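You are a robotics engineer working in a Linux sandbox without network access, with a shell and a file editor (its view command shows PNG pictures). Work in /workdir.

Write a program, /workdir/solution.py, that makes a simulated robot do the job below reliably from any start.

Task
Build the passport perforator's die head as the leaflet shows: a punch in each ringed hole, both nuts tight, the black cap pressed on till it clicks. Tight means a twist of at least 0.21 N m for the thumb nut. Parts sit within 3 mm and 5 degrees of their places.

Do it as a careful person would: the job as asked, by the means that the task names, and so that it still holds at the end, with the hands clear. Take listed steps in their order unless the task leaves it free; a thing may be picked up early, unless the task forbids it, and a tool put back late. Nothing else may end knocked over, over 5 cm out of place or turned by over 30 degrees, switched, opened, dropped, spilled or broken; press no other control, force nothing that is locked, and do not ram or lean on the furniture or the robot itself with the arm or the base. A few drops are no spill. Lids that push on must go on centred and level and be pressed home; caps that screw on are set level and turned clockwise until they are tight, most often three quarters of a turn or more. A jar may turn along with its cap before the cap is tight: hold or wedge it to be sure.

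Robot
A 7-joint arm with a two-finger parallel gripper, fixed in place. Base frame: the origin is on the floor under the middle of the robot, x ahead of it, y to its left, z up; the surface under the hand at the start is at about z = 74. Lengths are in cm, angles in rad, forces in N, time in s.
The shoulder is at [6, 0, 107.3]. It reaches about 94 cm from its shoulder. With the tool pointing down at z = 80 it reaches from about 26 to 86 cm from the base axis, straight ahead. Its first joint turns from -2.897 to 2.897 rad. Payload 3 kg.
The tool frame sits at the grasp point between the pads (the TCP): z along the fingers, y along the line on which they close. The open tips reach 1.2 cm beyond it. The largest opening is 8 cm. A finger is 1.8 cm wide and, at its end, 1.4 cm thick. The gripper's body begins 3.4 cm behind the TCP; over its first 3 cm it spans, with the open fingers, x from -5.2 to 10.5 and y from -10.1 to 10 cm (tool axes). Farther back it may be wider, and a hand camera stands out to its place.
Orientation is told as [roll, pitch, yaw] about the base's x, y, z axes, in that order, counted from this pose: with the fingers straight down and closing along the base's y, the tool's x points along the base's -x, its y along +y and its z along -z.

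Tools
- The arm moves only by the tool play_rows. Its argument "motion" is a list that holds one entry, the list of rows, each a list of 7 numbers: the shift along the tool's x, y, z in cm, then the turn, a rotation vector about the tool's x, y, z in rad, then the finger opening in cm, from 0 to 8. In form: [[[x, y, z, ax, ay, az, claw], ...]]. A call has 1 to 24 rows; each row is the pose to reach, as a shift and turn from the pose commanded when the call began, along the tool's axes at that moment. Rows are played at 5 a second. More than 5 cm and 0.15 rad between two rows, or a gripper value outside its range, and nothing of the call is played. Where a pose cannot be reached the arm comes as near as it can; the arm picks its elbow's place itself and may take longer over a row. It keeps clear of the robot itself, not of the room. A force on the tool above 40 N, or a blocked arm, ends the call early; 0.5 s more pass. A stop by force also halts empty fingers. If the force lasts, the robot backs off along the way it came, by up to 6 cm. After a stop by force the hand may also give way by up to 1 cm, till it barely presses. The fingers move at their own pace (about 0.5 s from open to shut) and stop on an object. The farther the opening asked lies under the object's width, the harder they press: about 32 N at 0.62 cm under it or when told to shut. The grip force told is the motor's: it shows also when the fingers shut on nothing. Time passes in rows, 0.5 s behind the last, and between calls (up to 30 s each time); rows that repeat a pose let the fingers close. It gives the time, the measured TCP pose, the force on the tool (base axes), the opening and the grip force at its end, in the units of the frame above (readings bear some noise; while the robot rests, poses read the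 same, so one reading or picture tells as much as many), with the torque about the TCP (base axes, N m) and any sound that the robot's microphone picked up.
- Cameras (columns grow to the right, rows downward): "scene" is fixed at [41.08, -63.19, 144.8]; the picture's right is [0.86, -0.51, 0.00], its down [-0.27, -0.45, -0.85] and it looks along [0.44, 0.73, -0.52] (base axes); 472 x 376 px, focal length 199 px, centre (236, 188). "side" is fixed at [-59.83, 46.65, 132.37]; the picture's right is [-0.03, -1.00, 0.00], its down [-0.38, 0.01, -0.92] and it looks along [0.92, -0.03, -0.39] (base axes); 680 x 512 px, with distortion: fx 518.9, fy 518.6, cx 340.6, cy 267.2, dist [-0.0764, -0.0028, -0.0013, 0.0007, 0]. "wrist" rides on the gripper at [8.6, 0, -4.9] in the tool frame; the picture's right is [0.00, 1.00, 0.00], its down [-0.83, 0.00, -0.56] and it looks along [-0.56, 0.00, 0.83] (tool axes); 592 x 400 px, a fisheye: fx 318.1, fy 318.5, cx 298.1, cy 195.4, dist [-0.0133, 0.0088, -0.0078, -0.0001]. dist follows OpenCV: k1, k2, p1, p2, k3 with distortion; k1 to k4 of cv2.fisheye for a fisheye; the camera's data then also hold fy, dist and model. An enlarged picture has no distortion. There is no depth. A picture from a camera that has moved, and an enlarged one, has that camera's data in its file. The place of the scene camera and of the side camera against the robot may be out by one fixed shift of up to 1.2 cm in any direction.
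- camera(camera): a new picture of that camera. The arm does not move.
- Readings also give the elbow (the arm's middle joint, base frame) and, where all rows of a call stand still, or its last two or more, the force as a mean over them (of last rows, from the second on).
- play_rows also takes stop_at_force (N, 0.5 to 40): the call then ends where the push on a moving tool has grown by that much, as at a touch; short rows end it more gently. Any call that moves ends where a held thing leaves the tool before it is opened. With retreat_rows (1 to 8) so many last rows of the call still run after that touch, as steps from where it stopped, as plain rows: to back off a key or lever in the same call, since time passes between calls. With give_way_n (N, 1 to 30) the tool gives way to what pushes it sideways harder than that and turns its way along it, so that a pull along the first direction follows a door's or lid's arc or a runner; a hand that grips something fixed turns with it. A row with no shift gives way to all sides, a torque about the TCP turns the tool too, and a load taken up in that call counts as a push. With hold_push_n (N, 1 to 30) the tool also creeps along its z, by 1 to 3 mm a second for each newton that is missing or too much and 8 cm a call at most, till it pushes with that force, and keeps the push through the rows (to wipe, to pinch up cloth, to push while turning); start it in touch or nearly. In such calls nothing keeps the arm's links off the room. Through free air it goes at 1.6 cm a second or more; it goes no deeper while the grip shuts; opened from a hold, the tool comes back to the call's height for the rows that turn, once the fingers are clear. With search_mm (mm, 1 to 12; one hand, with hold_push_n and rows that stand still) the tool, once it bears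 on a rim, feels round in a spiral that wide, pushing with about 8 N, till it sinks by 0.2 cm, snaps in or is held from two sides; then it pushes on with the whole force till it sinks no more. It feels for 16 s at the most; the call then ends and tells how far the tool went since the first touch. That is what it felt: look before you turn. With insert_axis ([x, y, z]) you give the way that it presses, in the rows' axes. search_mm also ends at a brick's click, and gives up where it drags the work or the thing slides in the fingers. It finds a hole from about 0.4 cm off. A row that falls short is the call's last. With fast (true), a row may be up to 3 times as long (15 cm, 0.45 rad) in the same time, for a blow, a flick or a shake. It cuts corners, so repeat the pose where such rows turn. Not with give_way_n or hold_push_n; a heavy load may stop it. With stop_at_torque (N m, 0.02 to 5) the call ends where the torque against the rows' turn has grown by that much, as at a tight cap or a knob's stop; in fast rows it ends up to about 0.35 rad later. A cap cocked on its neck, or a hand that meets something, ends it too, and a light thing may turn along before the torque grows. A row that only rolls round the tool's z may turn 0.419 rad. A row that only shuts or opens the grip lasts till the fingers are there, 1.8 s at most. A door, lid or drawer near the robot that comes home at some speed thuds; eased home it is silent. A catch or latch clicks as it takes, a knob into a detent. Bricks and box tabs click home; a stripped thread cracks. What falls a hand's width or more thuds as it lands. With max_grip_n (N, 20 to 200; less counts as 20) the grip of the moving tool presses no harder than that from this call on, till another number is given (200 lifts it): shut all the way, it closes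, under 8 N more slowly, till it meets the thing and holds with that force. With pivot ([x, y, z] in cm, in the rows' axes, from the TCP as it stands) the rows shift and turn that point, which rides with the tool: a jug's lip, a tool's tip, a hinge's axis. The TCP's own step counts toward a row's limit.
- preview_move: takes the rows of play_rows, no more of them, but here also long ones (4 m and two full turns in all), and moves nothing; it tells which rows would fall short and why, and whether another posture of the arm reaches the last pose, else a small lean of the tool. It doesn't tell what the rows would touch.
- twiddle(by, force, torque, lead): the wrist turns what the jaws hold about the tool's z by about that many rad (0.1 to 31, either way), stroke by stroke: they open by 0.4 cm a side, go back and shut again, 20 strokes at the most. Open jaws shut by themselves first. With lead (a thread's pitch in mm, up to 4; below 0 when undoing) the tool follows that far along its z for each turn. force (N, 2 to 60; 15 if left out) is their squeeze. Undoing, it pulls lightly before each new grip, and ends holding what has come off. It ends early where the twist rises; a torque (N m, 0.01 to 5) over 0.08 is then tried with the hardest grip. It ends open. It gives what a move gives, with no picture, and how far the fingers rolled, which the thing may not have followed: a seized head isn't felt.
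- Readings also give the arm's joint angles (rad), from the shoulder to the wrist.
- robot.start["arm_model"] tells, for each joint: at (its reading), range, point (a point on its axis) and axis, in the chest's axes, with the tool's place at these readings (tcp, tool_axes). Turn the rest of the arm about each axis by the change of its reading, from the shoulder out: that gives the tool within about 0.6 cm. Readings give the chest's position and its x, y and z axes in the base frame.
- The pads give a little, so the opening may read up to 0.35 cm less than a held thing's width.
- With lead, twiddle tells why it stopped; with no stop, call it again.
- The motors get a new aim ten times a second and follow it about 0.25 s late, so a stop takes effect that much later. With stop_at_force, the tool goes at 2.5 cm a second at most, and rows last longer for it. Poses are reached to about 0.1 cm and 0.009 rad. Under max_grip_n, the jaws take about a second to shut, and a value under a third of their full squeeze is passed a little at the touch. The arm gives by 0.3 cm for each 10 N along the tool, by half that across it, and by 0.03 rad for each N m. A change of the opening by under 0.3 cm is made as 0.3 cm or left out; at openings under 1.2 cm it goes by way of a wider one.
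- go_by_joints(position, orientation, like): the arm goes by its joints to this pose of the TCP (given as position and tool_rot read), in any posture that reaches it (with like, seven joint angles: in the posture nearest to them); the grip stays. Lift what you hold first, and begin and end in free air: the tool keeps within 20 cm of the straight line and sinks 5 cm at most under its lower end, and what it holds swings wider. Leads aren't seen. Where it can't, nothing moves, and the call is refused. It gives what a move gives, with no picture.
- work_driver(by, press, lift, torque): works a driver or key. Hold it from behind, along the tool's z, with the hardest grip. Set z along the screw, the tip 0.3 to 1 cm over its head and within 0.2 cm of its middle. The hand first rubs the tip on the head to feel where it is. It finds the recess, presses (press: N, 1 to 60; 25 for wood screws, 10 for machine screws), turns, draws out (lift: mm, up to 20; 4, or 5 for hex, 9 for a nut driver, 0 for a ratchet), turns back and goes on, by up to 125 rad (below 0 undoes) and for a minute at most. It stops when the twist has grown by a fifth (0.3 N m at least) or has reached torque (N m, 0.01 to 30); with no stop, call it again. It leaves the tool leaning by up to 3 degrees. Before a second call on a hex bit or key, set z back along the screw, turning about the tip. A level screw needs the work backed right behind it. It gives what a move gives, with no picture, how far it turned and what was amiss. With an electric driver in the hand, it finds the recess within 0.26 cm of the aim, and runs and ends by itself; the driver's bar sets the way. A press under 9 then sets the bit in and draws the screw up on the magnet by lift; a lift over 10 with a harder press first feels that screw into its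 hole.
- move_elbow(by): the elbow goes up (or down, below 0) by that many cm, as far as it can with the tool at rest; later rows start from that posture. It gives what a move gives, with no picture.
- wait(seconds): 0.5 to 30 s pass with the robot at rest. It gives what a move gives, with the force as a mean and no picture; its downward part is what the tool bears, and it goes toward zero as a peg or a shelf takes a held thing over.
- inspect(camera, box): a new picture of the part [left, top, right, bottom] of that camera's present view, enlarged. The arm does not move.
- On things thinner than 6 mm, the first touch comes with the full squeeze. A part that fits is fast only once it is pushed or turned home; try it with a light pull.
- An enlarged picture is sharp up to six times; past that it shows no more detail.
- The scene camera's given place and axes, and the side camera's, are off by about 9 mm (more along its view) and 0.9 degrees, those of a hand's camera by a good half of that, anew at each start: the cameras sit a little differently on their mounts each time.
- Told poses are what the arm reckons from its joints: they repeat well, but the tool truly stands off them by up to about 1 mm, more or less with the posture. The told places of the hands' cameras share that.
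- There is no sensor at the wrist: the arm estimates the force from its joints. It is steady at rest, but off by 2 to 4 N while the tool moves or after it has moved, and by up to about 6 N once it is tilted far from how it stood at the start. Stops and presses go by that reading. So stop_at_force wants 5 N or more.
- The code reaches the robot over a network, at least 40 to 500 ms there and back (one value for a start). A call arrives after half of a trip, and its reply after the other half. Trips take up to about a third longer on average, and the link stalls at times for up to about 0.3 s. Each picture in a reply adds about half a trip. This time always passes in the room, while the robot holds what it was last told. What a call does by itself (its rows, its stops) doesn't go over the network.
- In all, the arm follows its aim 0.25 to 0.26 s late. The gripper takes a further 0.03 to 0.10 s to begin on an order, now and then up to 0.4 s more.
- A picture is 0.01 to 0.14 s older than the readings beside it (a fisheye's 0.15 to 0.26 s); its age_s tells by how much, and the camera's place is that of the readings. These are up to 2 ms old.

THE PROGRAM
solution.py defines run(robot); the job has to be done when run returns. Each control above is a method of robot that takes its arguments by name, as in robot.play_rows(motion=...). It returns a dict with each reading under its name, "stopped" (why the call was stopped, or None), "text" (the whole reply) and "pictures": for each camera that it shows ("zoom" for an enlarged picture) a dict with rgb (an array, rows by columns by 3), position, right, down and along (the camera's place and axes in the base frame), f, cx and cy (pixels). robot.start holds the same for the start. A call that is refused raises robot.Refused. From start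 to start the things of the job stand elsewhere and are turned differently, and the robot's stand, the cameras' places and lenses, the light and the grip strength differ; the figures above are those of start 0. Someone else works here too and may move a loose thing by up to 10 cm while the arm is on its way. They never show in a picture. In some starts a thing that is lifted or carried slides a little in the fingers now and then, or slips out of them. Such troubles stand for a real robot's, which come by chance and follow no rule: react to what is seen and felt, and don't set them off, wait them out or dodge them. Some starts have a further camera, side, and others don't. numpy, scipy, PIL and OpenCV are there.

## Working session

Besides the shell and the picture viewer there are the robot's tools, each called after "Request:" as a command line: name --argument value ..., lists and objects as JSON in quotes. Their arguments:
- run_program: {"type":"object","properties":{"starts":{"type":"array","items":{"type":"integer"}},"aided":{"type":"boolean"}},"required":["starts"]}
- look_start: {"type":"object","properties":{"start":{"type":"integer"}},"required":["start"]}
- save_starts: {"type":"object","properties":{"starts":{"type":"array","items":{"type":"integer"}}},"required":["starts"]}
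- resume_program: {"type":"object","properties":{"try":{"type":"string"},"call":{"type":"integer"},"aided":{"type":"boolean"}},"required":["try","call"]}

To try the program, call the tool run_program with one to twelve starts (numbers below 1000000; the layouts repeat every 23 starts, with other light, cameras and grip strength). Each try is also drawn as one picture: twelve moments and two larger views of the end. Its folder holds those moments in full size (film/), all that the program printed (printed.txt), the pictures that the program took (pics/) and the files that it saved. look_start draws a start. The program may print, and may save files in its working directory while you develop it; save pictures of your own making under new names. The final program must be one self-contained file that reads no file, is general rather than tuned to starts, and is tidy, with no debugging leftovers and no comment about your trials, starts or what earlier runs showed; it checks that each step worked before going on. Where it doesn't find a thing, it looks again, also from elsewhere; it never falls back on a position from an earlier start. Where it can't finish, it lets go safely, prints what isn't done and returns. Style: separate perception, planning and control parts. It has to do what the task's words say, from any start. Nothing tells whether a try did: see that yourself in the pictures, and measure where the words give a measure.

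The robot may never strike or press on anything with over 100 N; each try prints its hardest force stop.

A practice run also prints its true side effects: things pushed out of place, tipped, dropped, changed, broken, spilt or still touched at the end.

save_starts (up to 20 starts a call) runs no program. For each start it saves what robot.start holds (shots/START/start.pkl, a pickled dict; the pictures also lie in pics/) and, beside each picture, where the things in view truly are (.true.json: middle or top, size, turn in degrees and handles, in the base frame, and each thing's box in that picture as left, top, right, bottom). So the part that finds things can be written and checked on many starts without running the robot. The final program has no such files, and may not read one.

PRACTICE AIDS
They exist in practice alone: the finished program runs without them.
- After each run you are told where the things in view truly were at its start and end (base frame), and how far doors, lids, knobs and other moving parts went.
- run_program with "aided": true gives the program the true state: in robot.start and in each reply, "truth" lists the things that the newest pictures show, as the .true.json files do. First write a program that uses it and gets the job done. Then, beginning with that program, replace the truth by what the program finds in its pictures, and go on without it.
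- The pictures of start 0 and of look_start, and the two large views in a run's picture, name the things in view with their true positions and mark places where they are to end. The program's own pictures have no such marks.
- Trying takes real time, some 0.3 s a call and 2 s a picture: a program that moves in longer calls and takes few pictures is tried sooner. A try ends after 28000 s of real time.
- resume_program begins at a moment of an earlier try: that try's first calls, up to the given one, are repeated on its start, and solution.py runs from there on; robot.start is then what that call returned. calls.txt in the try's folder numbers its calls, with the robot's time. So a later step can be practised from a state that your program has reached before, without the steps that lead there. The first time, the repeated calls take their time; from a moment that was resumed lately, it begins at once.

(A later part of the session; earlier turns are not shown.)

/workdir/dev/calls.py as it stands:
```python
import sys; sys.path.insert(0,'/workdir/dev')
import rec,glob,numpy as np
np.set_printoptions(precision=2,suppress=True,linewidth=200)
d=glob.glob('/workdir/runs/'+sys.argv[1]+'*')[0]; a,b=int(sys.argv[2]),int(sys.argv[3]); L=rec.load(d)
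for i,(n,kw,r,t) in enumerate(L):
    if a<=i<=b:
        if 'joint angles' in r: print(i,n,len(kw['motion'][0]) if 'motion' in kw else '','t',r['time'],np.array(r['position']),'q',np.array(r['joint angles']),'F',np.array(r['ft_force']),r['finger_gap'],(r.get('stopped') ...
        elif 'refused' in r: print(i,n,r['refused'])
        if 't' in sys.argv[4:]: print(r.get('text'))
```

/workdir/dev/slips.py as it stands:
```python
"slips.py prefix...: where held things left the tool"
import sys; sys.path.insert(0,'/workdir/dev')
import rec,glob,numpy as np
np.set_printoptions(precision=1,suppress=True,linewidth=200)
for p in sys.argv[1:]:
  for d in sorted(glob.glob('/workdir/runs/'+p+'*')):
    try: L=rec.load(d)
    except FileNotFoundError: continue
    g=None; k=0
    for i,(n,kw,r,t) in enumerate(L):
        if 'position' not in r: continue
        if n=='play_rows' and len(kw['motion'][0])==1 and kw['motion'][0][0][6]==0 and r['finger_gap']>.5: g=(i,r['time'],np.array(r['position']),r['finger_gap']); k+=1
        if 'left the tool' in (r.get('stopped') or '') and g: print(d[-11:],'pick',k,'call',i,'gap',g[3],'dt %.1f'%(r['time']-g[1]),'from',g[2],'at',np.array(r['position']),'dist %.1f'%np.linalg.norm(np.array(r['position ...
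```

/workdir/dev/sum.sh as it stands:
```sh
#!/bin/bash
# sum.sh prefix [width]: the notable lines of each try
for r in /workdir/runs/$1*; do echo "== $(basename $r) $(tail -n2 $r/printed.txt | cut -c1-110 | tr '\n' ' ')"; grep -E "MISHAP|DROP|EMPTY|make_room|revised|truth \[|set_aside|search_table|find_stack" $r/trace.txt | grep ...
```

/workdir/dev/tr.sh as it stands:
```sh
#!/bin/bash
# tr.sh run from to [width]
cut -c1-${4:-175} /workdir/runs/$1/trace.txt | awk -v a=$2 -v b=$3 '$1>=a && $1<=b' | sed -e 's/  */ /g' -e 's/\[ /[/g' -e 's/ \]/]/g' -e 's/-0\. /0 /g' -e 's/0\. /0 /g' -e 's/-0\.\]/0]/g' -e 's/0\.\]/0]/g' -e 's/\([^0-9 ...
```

Request:
run_program --starts '[60,61,62,63,64,65,66,67,68,69]'

```text
start 60: the program ran to its end; ended at 937 s after 480 calls; force stops 0; side effects: none; picture: runs/041_start60/film.png
truly, at the start (base frame, cm): die shoe middle [66.0, 9.8, 78.5], turned -88.0 degrees; die plate middle [59.8, 30.8, 75.4], turned -123.0 degrees; punch holder middle [51.4, 7.2, 74.5], turned -5.0 degrees; backing plate middle [84.0, 37.5, 75.1], turned 30.0 degrees; die punch middle [79.4, -22.8, 75.9], turned -28.0 degrees; die punch middle [85.6, -20.2, 75.9], turned -108.0 degrees; die punch middle [60.6, -45.7, 75.9], turned 32.0 degrees; die punch middle [50.7, -23.2, 75.9], turned 137.0 degrees; die punch middle [77.9, -42.8, 75.9], turned -68.0 degrees; die punch middle [54.8, -13.1, 75.9], turned 106.0 degrees; die punch middle [58.6, -13.4, 75.9], turned -101.0 degrees; die punch middle [72.8, -39.1, 75.9], turned 79.0 degrees; urethane spring middle [58.2, -7.9, 75.2], turned -74.0 degrees; urethane spring middle [49.6, -0.4, 75.2], turned -52.0 degrees; thumb nut middle [50.3, -9.8, 74.7], turned -70.0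 degrees; thumb nut middle [76.0, 1.2, 74.7], turned 152.0 degrees
truly, at the end (base frame, cm): die shoe middle [65.9, 9.7, 78.5], turned -89.0 degrees; die plate middle [66.0, 9.7, 76.1], turned 92.0 degrees; punch holder middle [66.0, 9.7, 79.4], turned -89.0 degrees; backing plate middle [65.9, 9.7, 81.7], turned -88.0 degrees; die punch middle [67.8, 9.7, 79.0], turned 119.0 degrees; die punch middle [64.3, 5.5, 79.0], turned -62.0 degrees; die punch middle [64.2, 9.6, 79.0], turned 54.0 degrees; die punch middle [64.1, 13.9, 79.0], turned -143.0 degrees; die punch middle [67.9, 5.5, 79.0], turned 45.0 degrees; die punch middle [67.7, 13.9, 79.0], turned -168.0 degrees; die punch middle [65.9, 11.8, 79.0], turned 155.0 degrees; die punch middle [66.0, 7.6, 79.0], turned -117.0 degrees; urethane spring middle [66.2, 2.7, 77.6], turned -64.0 degrees; urethane spring middle [65.8, 16.6, 77.6], turned -42.0 degrees; thumb nut middle [65.8, 16.7, 82.2], turned -27.0 degrees; thumb nut middle [66.1, 2.7, 82.2], turned 35.0 degrees
The die head is built.
calls 480 sim 937 real 1727 cpu 136 drops 0 MB 202

start 61: the program ran to its end; ended at 892 s after 421 calls; force stops 0; side effects: none; picture: runs/041_start61/film.png
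truly, at the start (base frame, cm): die shoe middle [47.4, 35.0, 78.5], turned -54.0 degrees; die plate middle [19.9, 42.0, 74.3], turned 111.0 degrees; punch holder middle [39.1, 24.8, 74.5], turned 144.0 degrees; backing plate middle [35.9, 67.6, 76.1], turned -167.0 degrees; die punch middle [72.0, 5.7, 75.9], turned 37.0 degrees; die punch middle [64.7, 1.8, 75.9], turned 112.0 degrees; die punch middle [57.6, 22.5, 75.9], turned 62.0 degrees; die punch middle [68.0, 9.6, 75.9], turned -99.0 degrees; die punch middle [52.2, 17.8, 75.9], turned 78.0 degrees; die punch middle [56.1, 38.1, 75.9], turned -79.0 degrees; die punch middle [64.4, 23.1, 75.9], turned -114.0 degrees; die punch middle [80.8, 3.5, 75.9], turned 90.0 degrees; urethane spring middle [57.5, 15.2, 75.2], turned 9.0 degrees; urethane spring middle [51.6, 8.6, 75.2], turned 87.0 degrees; thumb nut middle [80.9, -11.3, 74.7], turned 66.0 degrees; thumb nut middle [45.0, 13.4, 74.7], turned 33.0 degrees
truly, at the end (base frame, cm): die shoe middle [47.4, 34.9, 78.5], turned -54.0 degrees; die plate middle [47.4, 35.0, 76.1], turned 126.0 degrees; punch holder middle [47.4, 34.9, 79.4], turned 126.0 degrees; backing plate middle [47.4, 35.0, 81.7], turned 126.0 degrees; die punch middle [48.4, 30.5, 79.0], turned 80.0 degrees; die punch middle [46.2, 36.6, 79.0], turned -102.0 degrees; die punch middle [46.4, 39.3, 79.0], turned 173.0 degrees; die punch middle [46.0, 33.9, 79.0], turned 1.0 degrees; die punch middle [43.5, 37.2, 79.0], turned -98.0 degrees; die punch middle [48.6, 33.2, 79.0], turned -66.0 degrees; die punch middle [48.8, 35.9, 79.0], turned -20.0 degrees; die punch middle [51.4, 32.6, 79.0], turned -49.0 degrees; urethane spring middle [51.5, 29.2, 77.6], turned 29.0 degrees; urethane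 spring middle [43.3, 40.6, 77.6], turned 123.0 degrees; thumb nut middle [51.6, 29.3, 82.2], turned 89.0 degrees; thumb nut middle [43.3, 40.6, 82.2], turned -3.0 degrees
The die head is built.
calls 421 sim 892 real 1804 cpu 89 drops 0 MB 228

start 62: the program ran to its end; ended at 900 s after 428 calls; force stops 0; side effects: none; picture: runs/041_start62/film.png
truly, at the start (base frame, cm): die shoe middle [38.3, 42.4, 78.5], turned -32.0 degrees; die plate middle [16.6, 47.0, 74.3], turned 128.0 degrees; punch holder middle [32.6, 25.8, 74.5], turned 123.0 degrees; backing plate middle [28.6, 77.1, 76.0], turned 10.0 degrees; die punch middle [29.0, 55.1, 75.9], turned -177.0 degrees; die punch middle [74.9, 37.2, 75.9], turned -158.0 degrees; die punch middle [55.9, 38.1, 75.9], turned 158.0 degrees; die punch middle [52.9, 9.3, 75.9], turned -58.0 degrees; die punch middle [48.3, 32.1, 75.9], turned 62.0 degrees; die punch middle [56.9, 13.0, 75.9], turned 149.0 degrees; die punch middle [61.1, 15.1, 75.9], turned -63.0 degrees; urethane spring middle [27.0, 38.1, 75.2], turned 175.0 degrees; urethane spring middle [40.2, 17.5, 75.2], turned -51.0 degrees; thumb nut middle [49.9, 24.7, 74.7], turned 169.0 degrees; thumb nut middle [50.1, 17.9, 74.7], turned 133.0 degrees; strike cap middle [48.4, 52.4, 74.9], turned 8.0 degrees
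truly, at the end (base frame, cm): die shoe middle [38.3, 42.4, 78.5], turned -33.0 degrees; die plate middle [38.2, 42.4, 76.1], turned 147.0 degrees; punch holder middle [38.3, 42.4, 79.4], turned 147.0 degrees; backing plate middle [38.2, 42.5, 81.7], turned -33.0 degrees; die punch middle [40.9, 38.6, 79.0], turned 156.0 degrees; thumb nut middle [44.2, 38.6, 82.2], turned 94.0 degrees; thumb nut middle [32.4, 46.2, 82.2], turned 174.0 degrees; strike cap middle [38.2, 42.5, 82.4], turned 5.0 degrees; leaflet middle [60.7, 60.7, 87.3], turned -45.0 degrees; die plate rest middle [24.8, 67.3, 74.7], turned -42.0 degrees; punch block middle [63.6, 28.3, 75.2], turned -45.0 degrees
The die head is built.
calls 428 sim 900 real 1684 cpu 86 drops 0 MB 216

start 63: the program ran to its end; ended at 891 s after 441 calls; force stops 0; side effects: none; picture: runs/041_start63/film.png
truly, at the start (base frame, cm): die shoe middle [34.9, 51.7, 78.5], turned -46.0 degrees; die plate middle [10.0, 56.7, 75.1], turned 22.0 degrees; punch holder middle [20.0, 44.8, 74.5], turned 57.0 degrees; backing plate middle [1.8, 76.5, 75.9], turned -39.0 degrees; die punch middle [61.7, 28.2, 75.9], turned -37.0 degrees; die punch middle [40.2, 56.4, 75.9], turned 32.0 degrees; die punch middle [59.0, 46.0, 75.9], turned 59.0 degrees; die punch middle [21.4, 69.1, 75.9], turned -48.0 degrees; die punch middle [55.0, 24.3, 75.9], turned -157.0 degrees; die punch middle [73.8, 35.8, 75.9], turned -83.0 degrees; die punch middle [50.5, 26.0, 75.9], turned -79.0 degrees; die punch middle [40.6, 39.7, 75.9], turned -8.0 degrees; urethane spring middle [43.0, 20.0, 75.2], turned 11.0 degrees; urethane spring middle [44.1, 29.8, 75.2], turned -125.0 degrees; thumb nut middle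 [31.6, 31.5, 74.7], turned 24.0 degrees; thumb nut middle [28.9, 40.7, 74.7], turned -88.0 degrees
truly, at the end (base frame, cm): die shoe middle [34.9, 51.7, 78.5], turned -46.0 degrees; die plate middle [35.0, 51.8, 76.1], turned -46.0 degrees; punch holder middle [34.9, 51.8, 79.4], turned 134.0 degrees; backing plate middle [34.9, 51.8, 81.7], turned -46.0 degrees; die punch middle [33.6, 50.6, 79.0], turned 114.0 degrees; die punch middle [36.2, 53.0, 79.0], turned -151.0 degrees; die punch middle [36.5, 47.5, 79.0], turned 109.0 degrees; die punch middle [33.5, 53.3, 79.0], turned -176.0 degrees; die punch middle [39.1, 50.1, 79.0], turned -24.0 degrees; die punch middle [30.7, 53.6, 79.0], turned -46.0 degrees; die punch middle [33.3, 56.0, 79.0], turned 34.0 degrees; urethane spring middle [39.8, 46.7, 77.6], turned 29.0 degrees; urethane spring middle [30.1, 56.8, 77.6], turned -97.0 degrees; thumb nut middle [30.1, 56.8, 82.2], turned 13.0 degrees; thumb nut middle [39.8, 46.7, 82.2], turned -142.0 degrees; strike cap middle [34.9, 51.8, 82.4], turned 138.0 degrees
The die head is built.
calls 441 sim 891 real 1578 cpu 97 drops 0 MB 206

start 64: the program ran to its end; ended at 949 s after 433 calls; force stops 0; side effects: none; picture: runs/041_start64/film.png
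truly, at the start (base frame, cm): die shoe middle [58.8, 45.3, 78.5], turned 131.0 degrees; die plate middle [20.3, 50.7, 74.6], turned 80.0 degrees; punch holder middle [31.3, 62.9, 75.9], turned -56.0 degrees; backing plate middle [44.2, 75.5, 75.1], turned 77.0 degrees; die punch middle [55.1, 29.6, 75.9], turned 142.0 degrees; die punch middle [82.0, 2.0, 75.9], turned -6.0 degrees; die punch middle [82.2, 14.5, 75.9], turned -142.0 degrees; die punch middle [48.8, 33.9, 75.9], turned 85.0 degrees; die punch middle [66.8, 23.4, 75.9], turned -152.0 degrees; die punch middle [87.0, 19.3, 75.9], turned 171.0 degrees; die punch middle [52.7, 34.9, 75.9], turned 139.0 degrees; die punch middle [62.5, 17.4, 75.9], turned 42.0 degrees; urethane spring middle [42.7, 46.9, 75.2], turned -91.0 degrees; urethane spring middle [48.6, 28.4, 75.2], turned 25.0 degrees; thumb nut middle [50.9, 16.2, 74.7], turned -89.0 degrees; thumb nut middle [74.3, 8.9, 74.7], turned -150.0 degrees
truly, at the end (base frame, cm): die shoe middle [58.6, 45.2, 78.5], turned 131.0 degrees; die plate middle [58.6, 45.2, 76.1], turned 131.0 degrees; punch holder middle [58.6, 45.2, 79.4], turned -48.0 degrees; backing plate middle [58.6, 45.3, 81.7], turned -49.0 degrees; die punch middle [57.2, 49.6, 79.0], turned 141.0 degrees; die punch middle [60.0, 43.6, 79.0], turned 36.0 degrees; die punch middle [60.1, 40.9, 79.0], turned 168.0 degrees; die punch middle [54.5, 47.2, 79.0], turned 118.0 degrees; die punch middle [60.0, 46.4, 79.0], turned -165.0 degrees; die punch middle [62.8, 43.4, 79.0], turned -34.0 degrees; die punch middle [57.3, 46.8, 79.0], turned 105.0 degrees; die punch middle [57.3, 44.0, 79.0], turned 70.0 degrees; urethane spring middle [63.2, 40.0, 77.6], turned -117.0 degrees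; urethane spring middle [54.0, 50.5, 77.6], turned 35.0 degrees; thumb nut middle [54.1, 50.5, 82.2], turned 9.0 degrees; thumb nut middle [63.2, 39.9, 82.2], turned 65.0 degrees
The die head is built.
calls 433 sim 949 real 1755 cpu 92 drops 0 MB 217

start 65: the program ran to its end; ended at 936 s after 441 calls; force stops 0; side effects: none; picture: runs/041_start65/film.png
truly, at the start (base frame, cm): die shoe middle [44.7, 42.5, 78.5], turned -144.0 degrees; die plate middle [28.0, 46.2, 74.3], turned 35.0 degrees; punch holder middle [30.8, 67.7, 75.9], turned -41.0 degrees; backing plate middle [29.6, 80.6, 75.9], turned 138.0 degrees; die punch middle [33.4, 28.4, 75.9], turned 63.0 degrees; die punch middle [56.1, 12.4, 75.9], turned 10.0 degrees; die punch middle [82.9, 11.1, 75.9], turned 1.0 degrees; die punch middle [76.0, 33.5, 75.9], turned -94.0 degrees; die punch middle [76.0, 17.8, 75.9], turned 174.0 degrees; die punch middle [62.9, 35.2, 75.9], turned 96.0 degrees; die punch middle [46.8, 28.7, 75.9], turned -31.0 degrees; die punch middle [56.7, 36.6, 75.9], turned -18.0 degrees; urethane spring middle [50.7, 56.7, 75.2], turned -46.0 degrees; urethane spring middle [50.6, 31.2, 75.2], turned -10.0 degrees; thumb nut middle [66.8, 11.7, 74.7], turned -70.0 degrees; thumb nut middle [59.0, 29.5, 74.7], turned -22.0 degrees
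truly, at the end (base frame, cm): die shoe middle [44.6, 42.5, 78.5], turned -144.0 degrees; die plate middle [44.6, 42.6, 76.1], turned 36.0 degrees; punch holder middle [44.6, 42.5, 79.4], turned -144.0 degrees; backing plate middle [44.6, 42.5, 81.7], turned -144.0 degrees; die punch middle [47.0, 46.4, 79.0], turned 70.0 degrees; die punch middle [46.3, 43.8, 79.0], turned -171.0 degrees; die punch middle [42.4, 38.5, 79.0], turned -170.0 degrees; die punch middle [40.2, 41.4, 79.0], turned 90.0 degrees; die punch middle [42.9, 41.2, 79.0], turned -8.0 degrees; die punch middle [45.8, 41.0, 79.0], turned -99.0 degrees; die punch middle [49.0, 43.5, 79.0], turned -11.0 degrees; die punch middle [43.6, 43.9, 79.0], turned 165.0 degrees; urethane spring middle [39.0, 38.4, 77.6], turned -59.0 degrees; urethane spring middle [50.3, 46.6, 77.6], turned -4.0 degrees; thumb nut middle [39.0, 38.4, 82.2], turned -159.0 degrees; thumb nut middle [50.3, 46.6, 82.2], turned -14.0 degrees
The die head is built.
calls 441 sim 936 real 1637 cpu 118 drops 0 MB 220

start 66: the program ran to its end; ended at 859 s after 426 calls; force stops 0; side effects: none; picture: runs/041_start66/film.png
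truly, at the start (base frame, cm): die shoe middle [47.9, 44.0, 78.5], turned 143.0 degrees; die plate middle [23.9, 37.4, 74.3], turned -33.0 degrees; punch holder middle [33.2, 57.1, 75.9], turned -11.0 degrees; backing plate middle [44.7, 31.1, 74.8], turned 140.0 degrees; die punch middle [35.6, 20.4, 75.9], turned 54.0 degrees; die punch middle [80.6, 16.7, 75.9], turned -169.0 degrees; die punch middle [48.4, 18.3, 75.9], turned 118.0 degrees; die punch middle [60.6, 6.9, 75.9], turned 75.0 degrees; die punch middle [62.4, 12.6, 75.9], turned -137.0 degrees; die punch middle [65.4, 33.8, 75.9], turned 174.0 degrees; die punch middle [64.4, 8.3, 75.9], turned -88.0 degrees; die punch middle [73.3, 9.8, 75.9], turned -131.0 degrees; urethane spring middle [39.3, 22.4, 75.2], turned -23.0 degrees; urethane spring middle [53.6, 6.2, 75.2], turned 103.0 degrees; thumb nut middle [53.5, 22.6, 74.7], turned -59.0 degrees; thumb nut middle [92.4, 14.4, 74.7], turned 136.0 degrees
truly, at the end (base frame, cm): die shoe middle [47.8, 43.9, 78.5], turned 143.0 degrees; die plate middle [47.9, 43.9, 76.1], turned -38.0 degrees; punch holder middle [47.9, 43.9, 79.4], turned -37.0 degrees; backing plate middle [47.9, 43.9, 81.7], turned 143.0 degrees; thumb nut middle [42.3, 48.1, 82.2], turned 56.0 degrees; thumb nut middle [53.4, 39.6, 82.2], turned 20.0 degrees; strike cap middle [47.9, 43.9, 82.4], turned -66.0 degrees; leaflet middle [63.4, 57.7, 87.3], turned -46.0 degrees; die plate rest middle [30.0, 54.1, 74.7], turned -45.0 degrees; punch block middle [70.7, 21.2, 75.2], turned -45.0 degrees
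The die head is built.
calls 426 sim 859 real 1591 cpu 96 drops 0 MB 218

start 67: the program ran to its end; ended at 813 s after 421 calls; force stops 0; side effects: none; picture: runs/041_start67/film.png
truly, at the start (base frame, cm): die shoe middle [41.7, 43.7, 78.5], turned 141.0 degrees; die plate middle [14.5, 43.7, 75.1], turned 143.0 degrees; punch holder middle [24.1, 55.1, 75.9], turned -37.0 degrees; backing plate middle [29.7, 71.5, 74.8], turned -14.0 degrees; die punch middle [39.6, 25.7, 75.9], turned 165.0 degrees; die punch middle [79.3, 24.0, 75.9], turned -100.0 degrees; die punch middle [46.1, 23.4, 75.9], turned 121.0 degrees; die punch middle [59.1, 36.6, 75.9], turned 119.0 degrees; die punch middle [51.3, 13.2, 75.9], turned -81.0 degrees; die punch middle [59.7, 15.6, 75.9], turned -32.0 degrees; die punch middle [83.2, 14.1, 75.9], turned 37.0 degrees; die punch middle [51.1, 28.4, 75.9], turned 3.0 degrees; urethane spring middle [30.6, 26.7, 75.2], turned 121.0 degrees; urethane spring middle [36.8, 19.2, 75.2], turned 153.0 degrees; thumb nut middle [72.1, 30.6, 74.7], turned -20.0 degrees; thumb nut middle [84.7, 21.5, 74.7], turned 129.0 degrees
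truly, at the end (base frame, cm): die shoe middle [41.7, 43.6, 78.5], turned 141.0 degrees; die plate middle [41.7, 43.7, 76.1], turned 141.0 degrees; punch holder middle [41.7, 43.6, 79.4], turned -38.0 degrees; backing plate middle [41.7, 43.6, 81.7], turned -39.0 degrees; die punch middle [37.3, 44.8, 79.0], turned 150.0 degrees; die punch middle [43.8, 39.6, 79.0], turned -12.0 degrees; die punch middle [39.5, 47.7, 79.0], turned 114.0 degrees; die punch middle [43.4, 42.4, 79.0], turned 75.0 degrees; die punch middle [40.1, 44.9, 79.0], turned -97.0 degrees; die punch middle [42.8, 45.1, 79.0], turned 168.0 degrees; die punch middle [46.2, 42.4, 79.0], turned 58.0 degrees; die punch middle [40.6, 42.1, 79.0], turned -153.0 degrees; urethane spring middle [47.2, 39.3, 77.6], turned 120.0 degrees; urethane spring middle [36.2, 48.0, 77.6], turned 173.0 degrees; thumb nut middle [36.2, 48.0, 82.2], turned 17.0 degrees; thumb nut middle [47.1, 39.2, 82.2], turned 10.0 degrees
The die head is built.
calls 421 sim 812 real 1503 cpu 91 drops 0 MB 209

start 68: the program ran to its end; ended at 888 s after 455 calls; force stops 0; side effects: none; picture: runs/041_start68/film.png
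truly, at the start (base frame, cm): die shoe middle [56.9, 36.0, 78.5], turned -46.0 degrees; die plate middle [39.4, 28.9, 75.0], turned -113.0 degrees; punch holder middle [32.9, 52.5, 75.9], turned -62.0 degrees; backing plate middle [43.5, 62.2, 75.8], turned -155.0 degrees; die punch middle [83.7, 24.8, 75.9], turned -149.0 degrees; die punch middle [46.9, 48.7, 75.9], turned -58.0 degrees; die punch middle [74.7, 3.2, 75.9], turned -104.0 degrees; die punch middle [43.0, 19.9, 75.9], turned -14.0 degrees; die punch middle [51.7, 12.9, 75.9], turned -178.0 degrees; die punch middle [62.6, 40.7, 75.9], turned 123.0 degrees; die punch middle [90.3, 15.1, 75.9], turned 36.0 degrees; die punch middle [69.2, 4.1, 75.9], turned -29.0 degrees; urethane spring middle [49.8, 17.1, 75.2], turned 115.0 degrees; urethane spring middle [70.0, 30.8, 75.2], turned -39.0 degrees; thumb nut middle [45.6, 34.4, 75.0], turned -96.0 degrees; thumb nut middle [60.4, 10.6, 74.7], turned 16.0 degrees
truly, at the end (base frame, cm): die shoe middle [56.9, 36.0, 78.5], turned -47.0 degrees; die plate middle [56.8, 36.0, 76.1], turned 133.0 degrees; punch holder middle [56.8, 36.0, 79.4], turned -46.0 degrees; backing plate middle [56.9, 36.0, 81.7], turned 133.0 degrees; die punch middle [58.4, 31.8, 79.0], turned -128.0 degrees; die punch middle [55.6, 34.8, 79.0], turned -56.0 degrees; die punch middle [58.2, 37.3, 79.0], turned 170.0 degrees; die punch middle [52.7, 37.8, 79.0], turned 158.0 degrees; die punch middle [55.3, 40.3, 79.0], turned 49.0 degrees; die punch middle [58.3, 34.5, 79.0], turned 45.0 degrees; die punch middle [61.0, 34.2, 79.0], turned -52.0 degrees; die punch middle [55.4, 37.6, 79.0], turned 52.0 degrees; urethane spring middle [52.0, 41.0, 77.6], turned 135.0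 degrees; urethane spring middle [61.7, 30.9, 77.6], turned -29.0 degrees; thumb nut middle [52.1, 41.0, 82.2], turned -156.0 degrees; thumb nut middle [61.7, 30.9, 82.2], turned -37.0 degrees
The die head is built.
calls 455 sim 888 real 1618 cpu 123 drops 0 MB 209

start 69: the program ran to its end; ended at 799 s after 338 calls; force stops 0; side effects: none; picture: runs/041_start69/film.png
truly, at the start (base frame, cm): die shoe middle [41.6, 42.2, 78.5], turned 136.0 degrees; die plate middle [33.6, 30.8, 74.3], turned -66.0 degrees; punch holder middle [18.3, 58.4, 75.5], turned 86.0 degrees; backing plate middle [25.2, 81.6, 75.9], turned -8.0 degrees; die punch middle [65.2, 18.5, 75.9], turned 161.0 degrees; die punch middle [49.4, 53.2, 75.9], turned -46.0 degrees; die punch middle [58.1, 48.2, 75.9], turned 131.0 degrees; die punch middle [69.1, 17.6, 75.9], turned 11.0 degrees; die punch middle [49.4, 25.3, 75.9], turned 96.0 degrees; die punch middle [46.3, 18.9, 75.9], turned 146.0 degrees; die punch middle [82.4, 34.1, 75.9], turned 5.0 degrees; die punch middle [57.0, 42.2, 75.9], turned -122.0 degrees; urethane spring middle [28.5, 50.4, 75.2], turned -178.0 degrees; urethane spring middle [53.9, 36.6, 75.2], turned 28.0 degrees; thumb nut middle [80.7, 28.9, 74.7], turned -3.0 degrees; thumb nut middle [59.2, 23.8, 74.7], turned 130.0 degrees
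truly, at the end (base frame, cm): die shoe middle [41.6, 42.3, 78.5], turned 136.0 degrees; die plate middle [41.6, 42.3, 76.1], turned -44.0 degrees; punch holder middle [41.7, 42.3, 79.4], turned -44.0 degrees; backing plate middle [23.5, 87.9, 74.8], turned -4.0 degrees; die punch middle [43.2, 40.8, 79.0], turned 67.0 degrees; die punch middle [40.2, 43.7, 79.0], turned -158.0 degrees; die punch middle [40.0, 46.5, 79.0], turned 164.0 degrees; die punch middle [42.9, 43.6, 79.0], turned 9.0 degrees; die punch middle [43.4, 38.0, 79.0], turned -167.0 degrees; die punch middle [45.9, 40.7, 79.0], turned 108.0 degrees; die punch middle [37.4, 43.8, 79.0], turned 2.0 degrees; die punch middle [40.4, 40.9, 79.0], turned -17.0 degrees; urethane spring middle [36.6, 47.2, 77.6], turned 178.0 degrees; urethane spring middle [46.6, 37.4, 77.6], turned 35.0 degrees; thumb nut middle [80.7, 28.9, 74.7], turned -3.0 degrees; thumb nut middle [59.2, 23.8, 74.7], turned 130.0 degrees
Stopped: the backing plate can't be grasped. Not done: seat a backing plate (1x), seat a thumb nut (2x), run down a thumb nut (2x), tighten a thumb nut (2x), seat a cap (1x), press the cap home (1x).
calls 338 sim 799 real 1260 cpu 273 drops 0 MB 209
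```

```bash
cd /workdir && dev/sum.sh 041 170 14 2>&1 | head -70; python dev/slips.py 041 | head -20
```

```text
== 041_start60 The die head is built. calls 480 sim 937 real 1727 cpu 136 drops 0 MB 202 
253 MISHAP the punch slipped out of the fingers
263 new punch@[68.15 -5.63 74.3]T1.45 err
336 MISHAP the thumb nut slipped out of the fingers
346 new thumb nut@[56.2 -3.56 74.] err
== 041_start61 The die head is built. calls 421 sim 892 real 1804 cpu 89 drops 0 MB 228 
== 041_start62 The die head is built. calls 428 sim 900 real 1684 cpu 86 drops 0 MB 216 
== 041_start63 The die head is built. calls 441 sim 891 real 1578 cpu 97 drops 0 MB 206 
58 MISHAP the spring isn't in its place
67 new spring@[34.92 25.97 74.] err
== 041_start64 The die head is built. calls 433 sim 949 real 1755 cpu 92 drops 0 MB 217 
== 041_start65 The die head is built. calls 441 sim 936 real 1637 cpu 118 drops 0 MB 220 
== 041_start66 The die head is built. calls 426 sim 859 real 1591 cpu 96 drops 0 MB 218 
== 041_start67 The die head is built. calls 421 sim 812 real 1503 cpu 91 drops 0 MB 209 
== 041_start68 The die head is built. calls 455 sim 888 real 1618 cpu 123 drops 0 MB 209 
61 MISHAP the spring isn't in its place
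70 new spring@[75.54 26.08 74.] err
== 041_start69 Stopped: the backing plate can't be grasped. Not done: seat a backing plate (1x), seat a thumb nut (2x), run d calls 338 sim 799 real 1260 cpu 273 drops 0 MB 209 
187 EMPTY SEAT
187 MISHAP a part has left its seat
196 new punch@[39.86 46.51 76.98] err
272 MISHAP the fingers didn't shut on the backing plate
282 new backing plate@[23.66 87.92 73.99] err
282 MISHAP the backing plate can't be grasped
291 new
291 MISHAP the backing plate can't be grasped
300 new
300 MISHAP the backing plate can't be grasped
309 new
309 MISHAP the backing plate can't be grasped
318 new
318 MISHAP the backing plate can't be grasped
041_start60 pick 12 call 253 gap 1.18 dt 5.7 from [ 50.7 -23.2  77.7] at [60.1 -8.1 87.2] dist 20.2
041_start60 pick 18 call 336 gap 2.72 dt 5.6 from [50.2 -9.8 75.4] at [59.3  1.  88. ] dist 18.9
```

View /workdir/runs/041_start69/film.png

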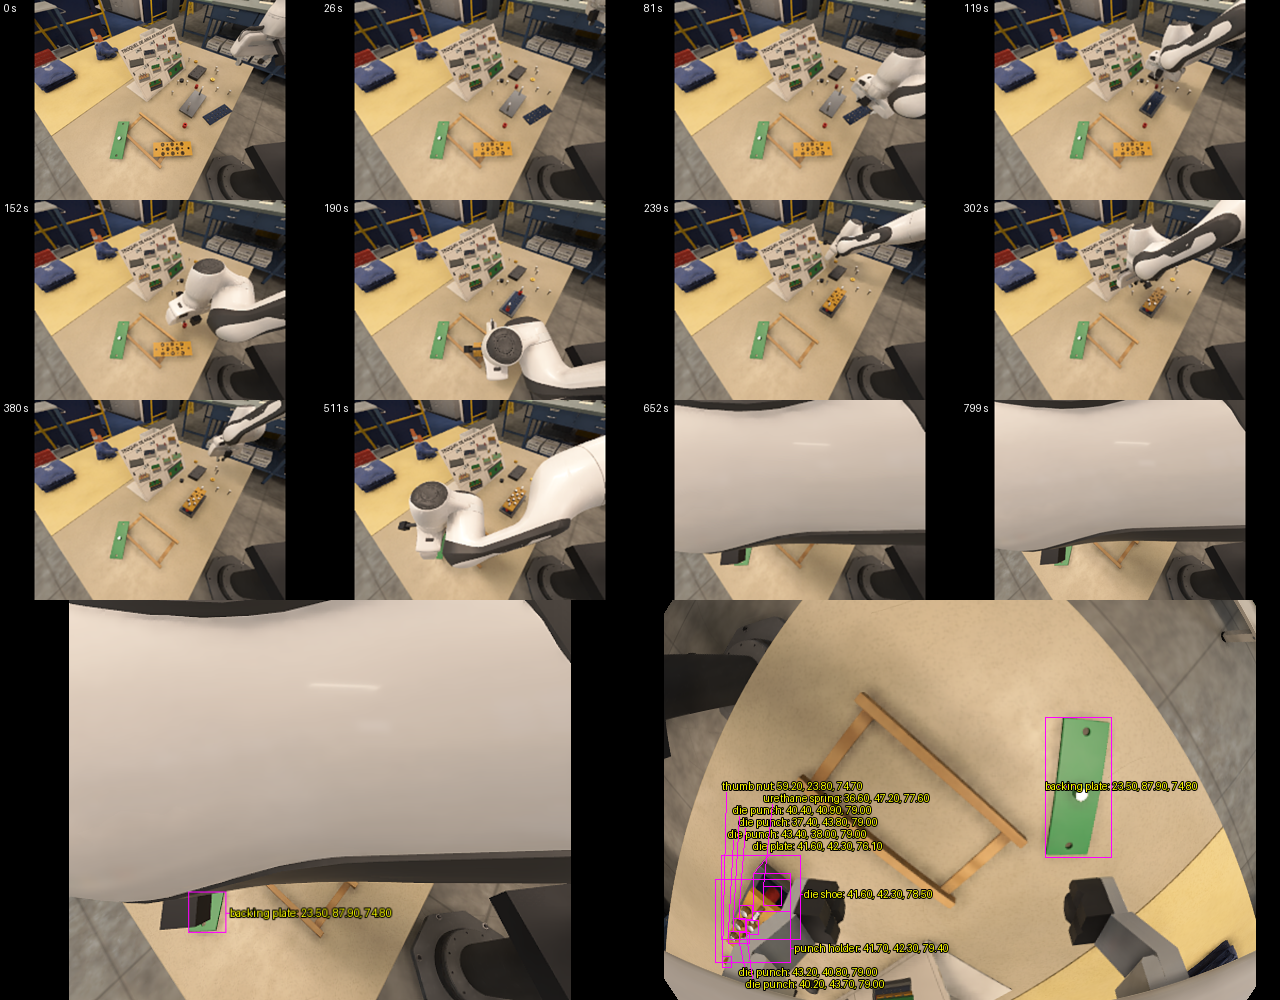

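```bash
cd /workdir && dev/tr.sh 041_start69 262 292 150 | head -40; python dev/calls.py 041_start69 264 274 | cut -c1-220
```

```text
 263 486.8 lined [0 -.03 -.02] [-.02 -.06 0]
 264 489.9 feel e [-.06 .02 .02] 
 264 489.9 > release 4.00
 265 490.9 fingers 2.3 2.33
 266 492.2 > confirm punch[4.2 1.8 -1.8] punch@[45.82 40.56 77.91]
 267 492.2 fit stack .59 d [.07 .02 -.01] [0 0 0] err 
 267 492.2 stack die shoe [41.68 42.21 73.99] 2.371 err 
 267 492.2 fit punch .51 d [.01 .01 -.02] [0 0 0] err 
 267 492.2 > fill backing plate[0 0 6.9]
 267 492.2 > pick backing plate@[25.37 81.48 75.1]T.14 .
 268 510.5 went [25.23 81.39 83.46]/[-1.61 .29 .11] e [.11 .07 .04] q [.27 1. -.41 -3.14]
 269 510.5 fit backing plate .75 d [-.03 .05 -.07] [.02 .01 0] err 
 269 510.5 > take backing plate@[25.34 81.53 75.04]T.12 w1.6 [25.13 81.76 77.49]/[-1.58 .31 .09]
 271 527.7 feel e [.01 .01 -.04] 
 272 528.7 fingers .0 .0
 272 528.7 MISHAP the fingers didn't shut on the backing plate
 272 528.7 > recover [25.27 81.59 75.81]
 273 529.8 fingers 1.0 1.0
 274 531.4 > look_round [25.27 81.59 75.81]
 275 533.9 went [24.66 80.16 93.76]/[-1.95 .45 0] e [-.04 .02 0] q [.21 1.31 -.36 -2.78]
 277 538.2 went [26.68 73.89 96.56]/[2.84 .19 0] e [.03 .04 0] q [-.08 1.07 -.14 -1.46]
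 279 542.3 went [22.75 70.76 96.41]/[1.34 .15 0] e [.02 -.08 .03] q [-.24 1.14 .17 -.08]
 281 546.4 went [21.48 74.87 96.65]/[-.06 .25 0] e [.01 -.05 -.04] q [-.34 1. .51 1.2]
 282 546.4 fit plate rest .76 d [.05 .04 0] [0 0 0] err 
 282 546.4 revised: gone | new backing plate@[23.66 87.92 73.99] err | missing []
 282 546.4 > fill backing plate[0 0 6.9]
 282 546.4 > pick backing plate@[23.66 87.92 73.99] .
 282 546.4 > pick backing plate@[23.66 87.92 73.99] .
 282 546.4 > drag_free backing plate@[23.66 87.92 73.99]
 282 546.4 MISHAP the backing plate can't be grasped
 282 546.4 > recover [23.66 87.94 74.76]
 283 576.0 > look_round [23.66 87.94 74.76]
 284 577.7 went [18.66 74.3 99.68]/[-.03 .25 0] e [-.05 .03 -.01] q [-.37 1.06 .52 1.2]
 286 581.8 went [20.06 70.25 99.37]/[1.37 .15 0] e [-.04 .01 -.01] q [-.26 1.18 .17 -.07]
 288 586.0 went [23.85 73.4 99.58]/[2.88 .2 0] e [-.07 .02 .02] q [-.11 1.12 -.14 -1.46]
 290 590.4 went [23.21 86.44 93.71]/[-1.91 .45 0] e [.07 -.02 -.05] q [.2 .71 -.32 -2.87]
 291 590.4 fit plate rest .74 d [-.03 0 0] [0 0 0] err 
 291 590.4 fit backing plate .80 d [-.02 .02 -.02] [-.01 0 0] err 
 291 590.4 revised: gone | new | missing []
 291 590.4 > fill backing plate[0 0 6.9]
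264 play_rows 12 t 489.9 [45.86 40.51 81.63] q [ 0.96  0.48 -0.16  2.14  0.2   0.54 -1.73] F [ 1.5 -0.8  0.7] 1.22 
265 play_rows 1 t 490.9 [45.86 40.51 81.64] q [ 0.96  0.48 -0.16  2.14  0.2   0.54 -1.73] F [ 1.2 -0.8  0.8] 2.33 
266 play_rows 3 t 492.2 [45.87 40.47 85.6 ] q [ 0.97  0.4  -0.18  2.15  0.17  0.61 -1.7 ] F [ 1.2 -1.5 -1.1] 2.33 
268 play_rows 24 t 510.5 [25.23 81.39 83.46] q [ 1.19  1.14  0.27  1.   -0.41  0.74 -3.14] F [ 0.6 -0.5 -1.4] 2.62 
270 play_rows 2 t 523.8 [25.21 81.73 83.46] q [ 1.17  1.16  0.3   0.98 -0.39  0.74 -3.2 ] F [ 0.5 -1.4  0.5] 2.62 
271 play_rows 16 t 527.7 [25.14 81.77 77.45] q [ 1.19  1.3   0.29  0.87 -0.41  0.7  -3.2 ] F [ 1.8 -0.2 -0.3] 2.62 
272 play_rows 1 t 528.7 [25.14 81.77 77.46] q [ 1.19  1.3   0.29  0.87 -0.41  0.7  -3.2 ] F [ 1.6 -0.1 -0.4] 0.0 
273 play_rows 1 t 529.8 [25.14 81.77 77.46] q [ 1.19  1.3   0.29  0.87 -0.41  0.7  -3.2 ] F [ 1.6 -0.1 -0.2] 1.0 
274 play_rows 4 t 531.4 [25.16 81.78 86.13] q [ 1.18  1.1   0.28  1.   -0.35  0.76 -3.21] F [-0.3 -0.3 -1. ] 1.0 
```

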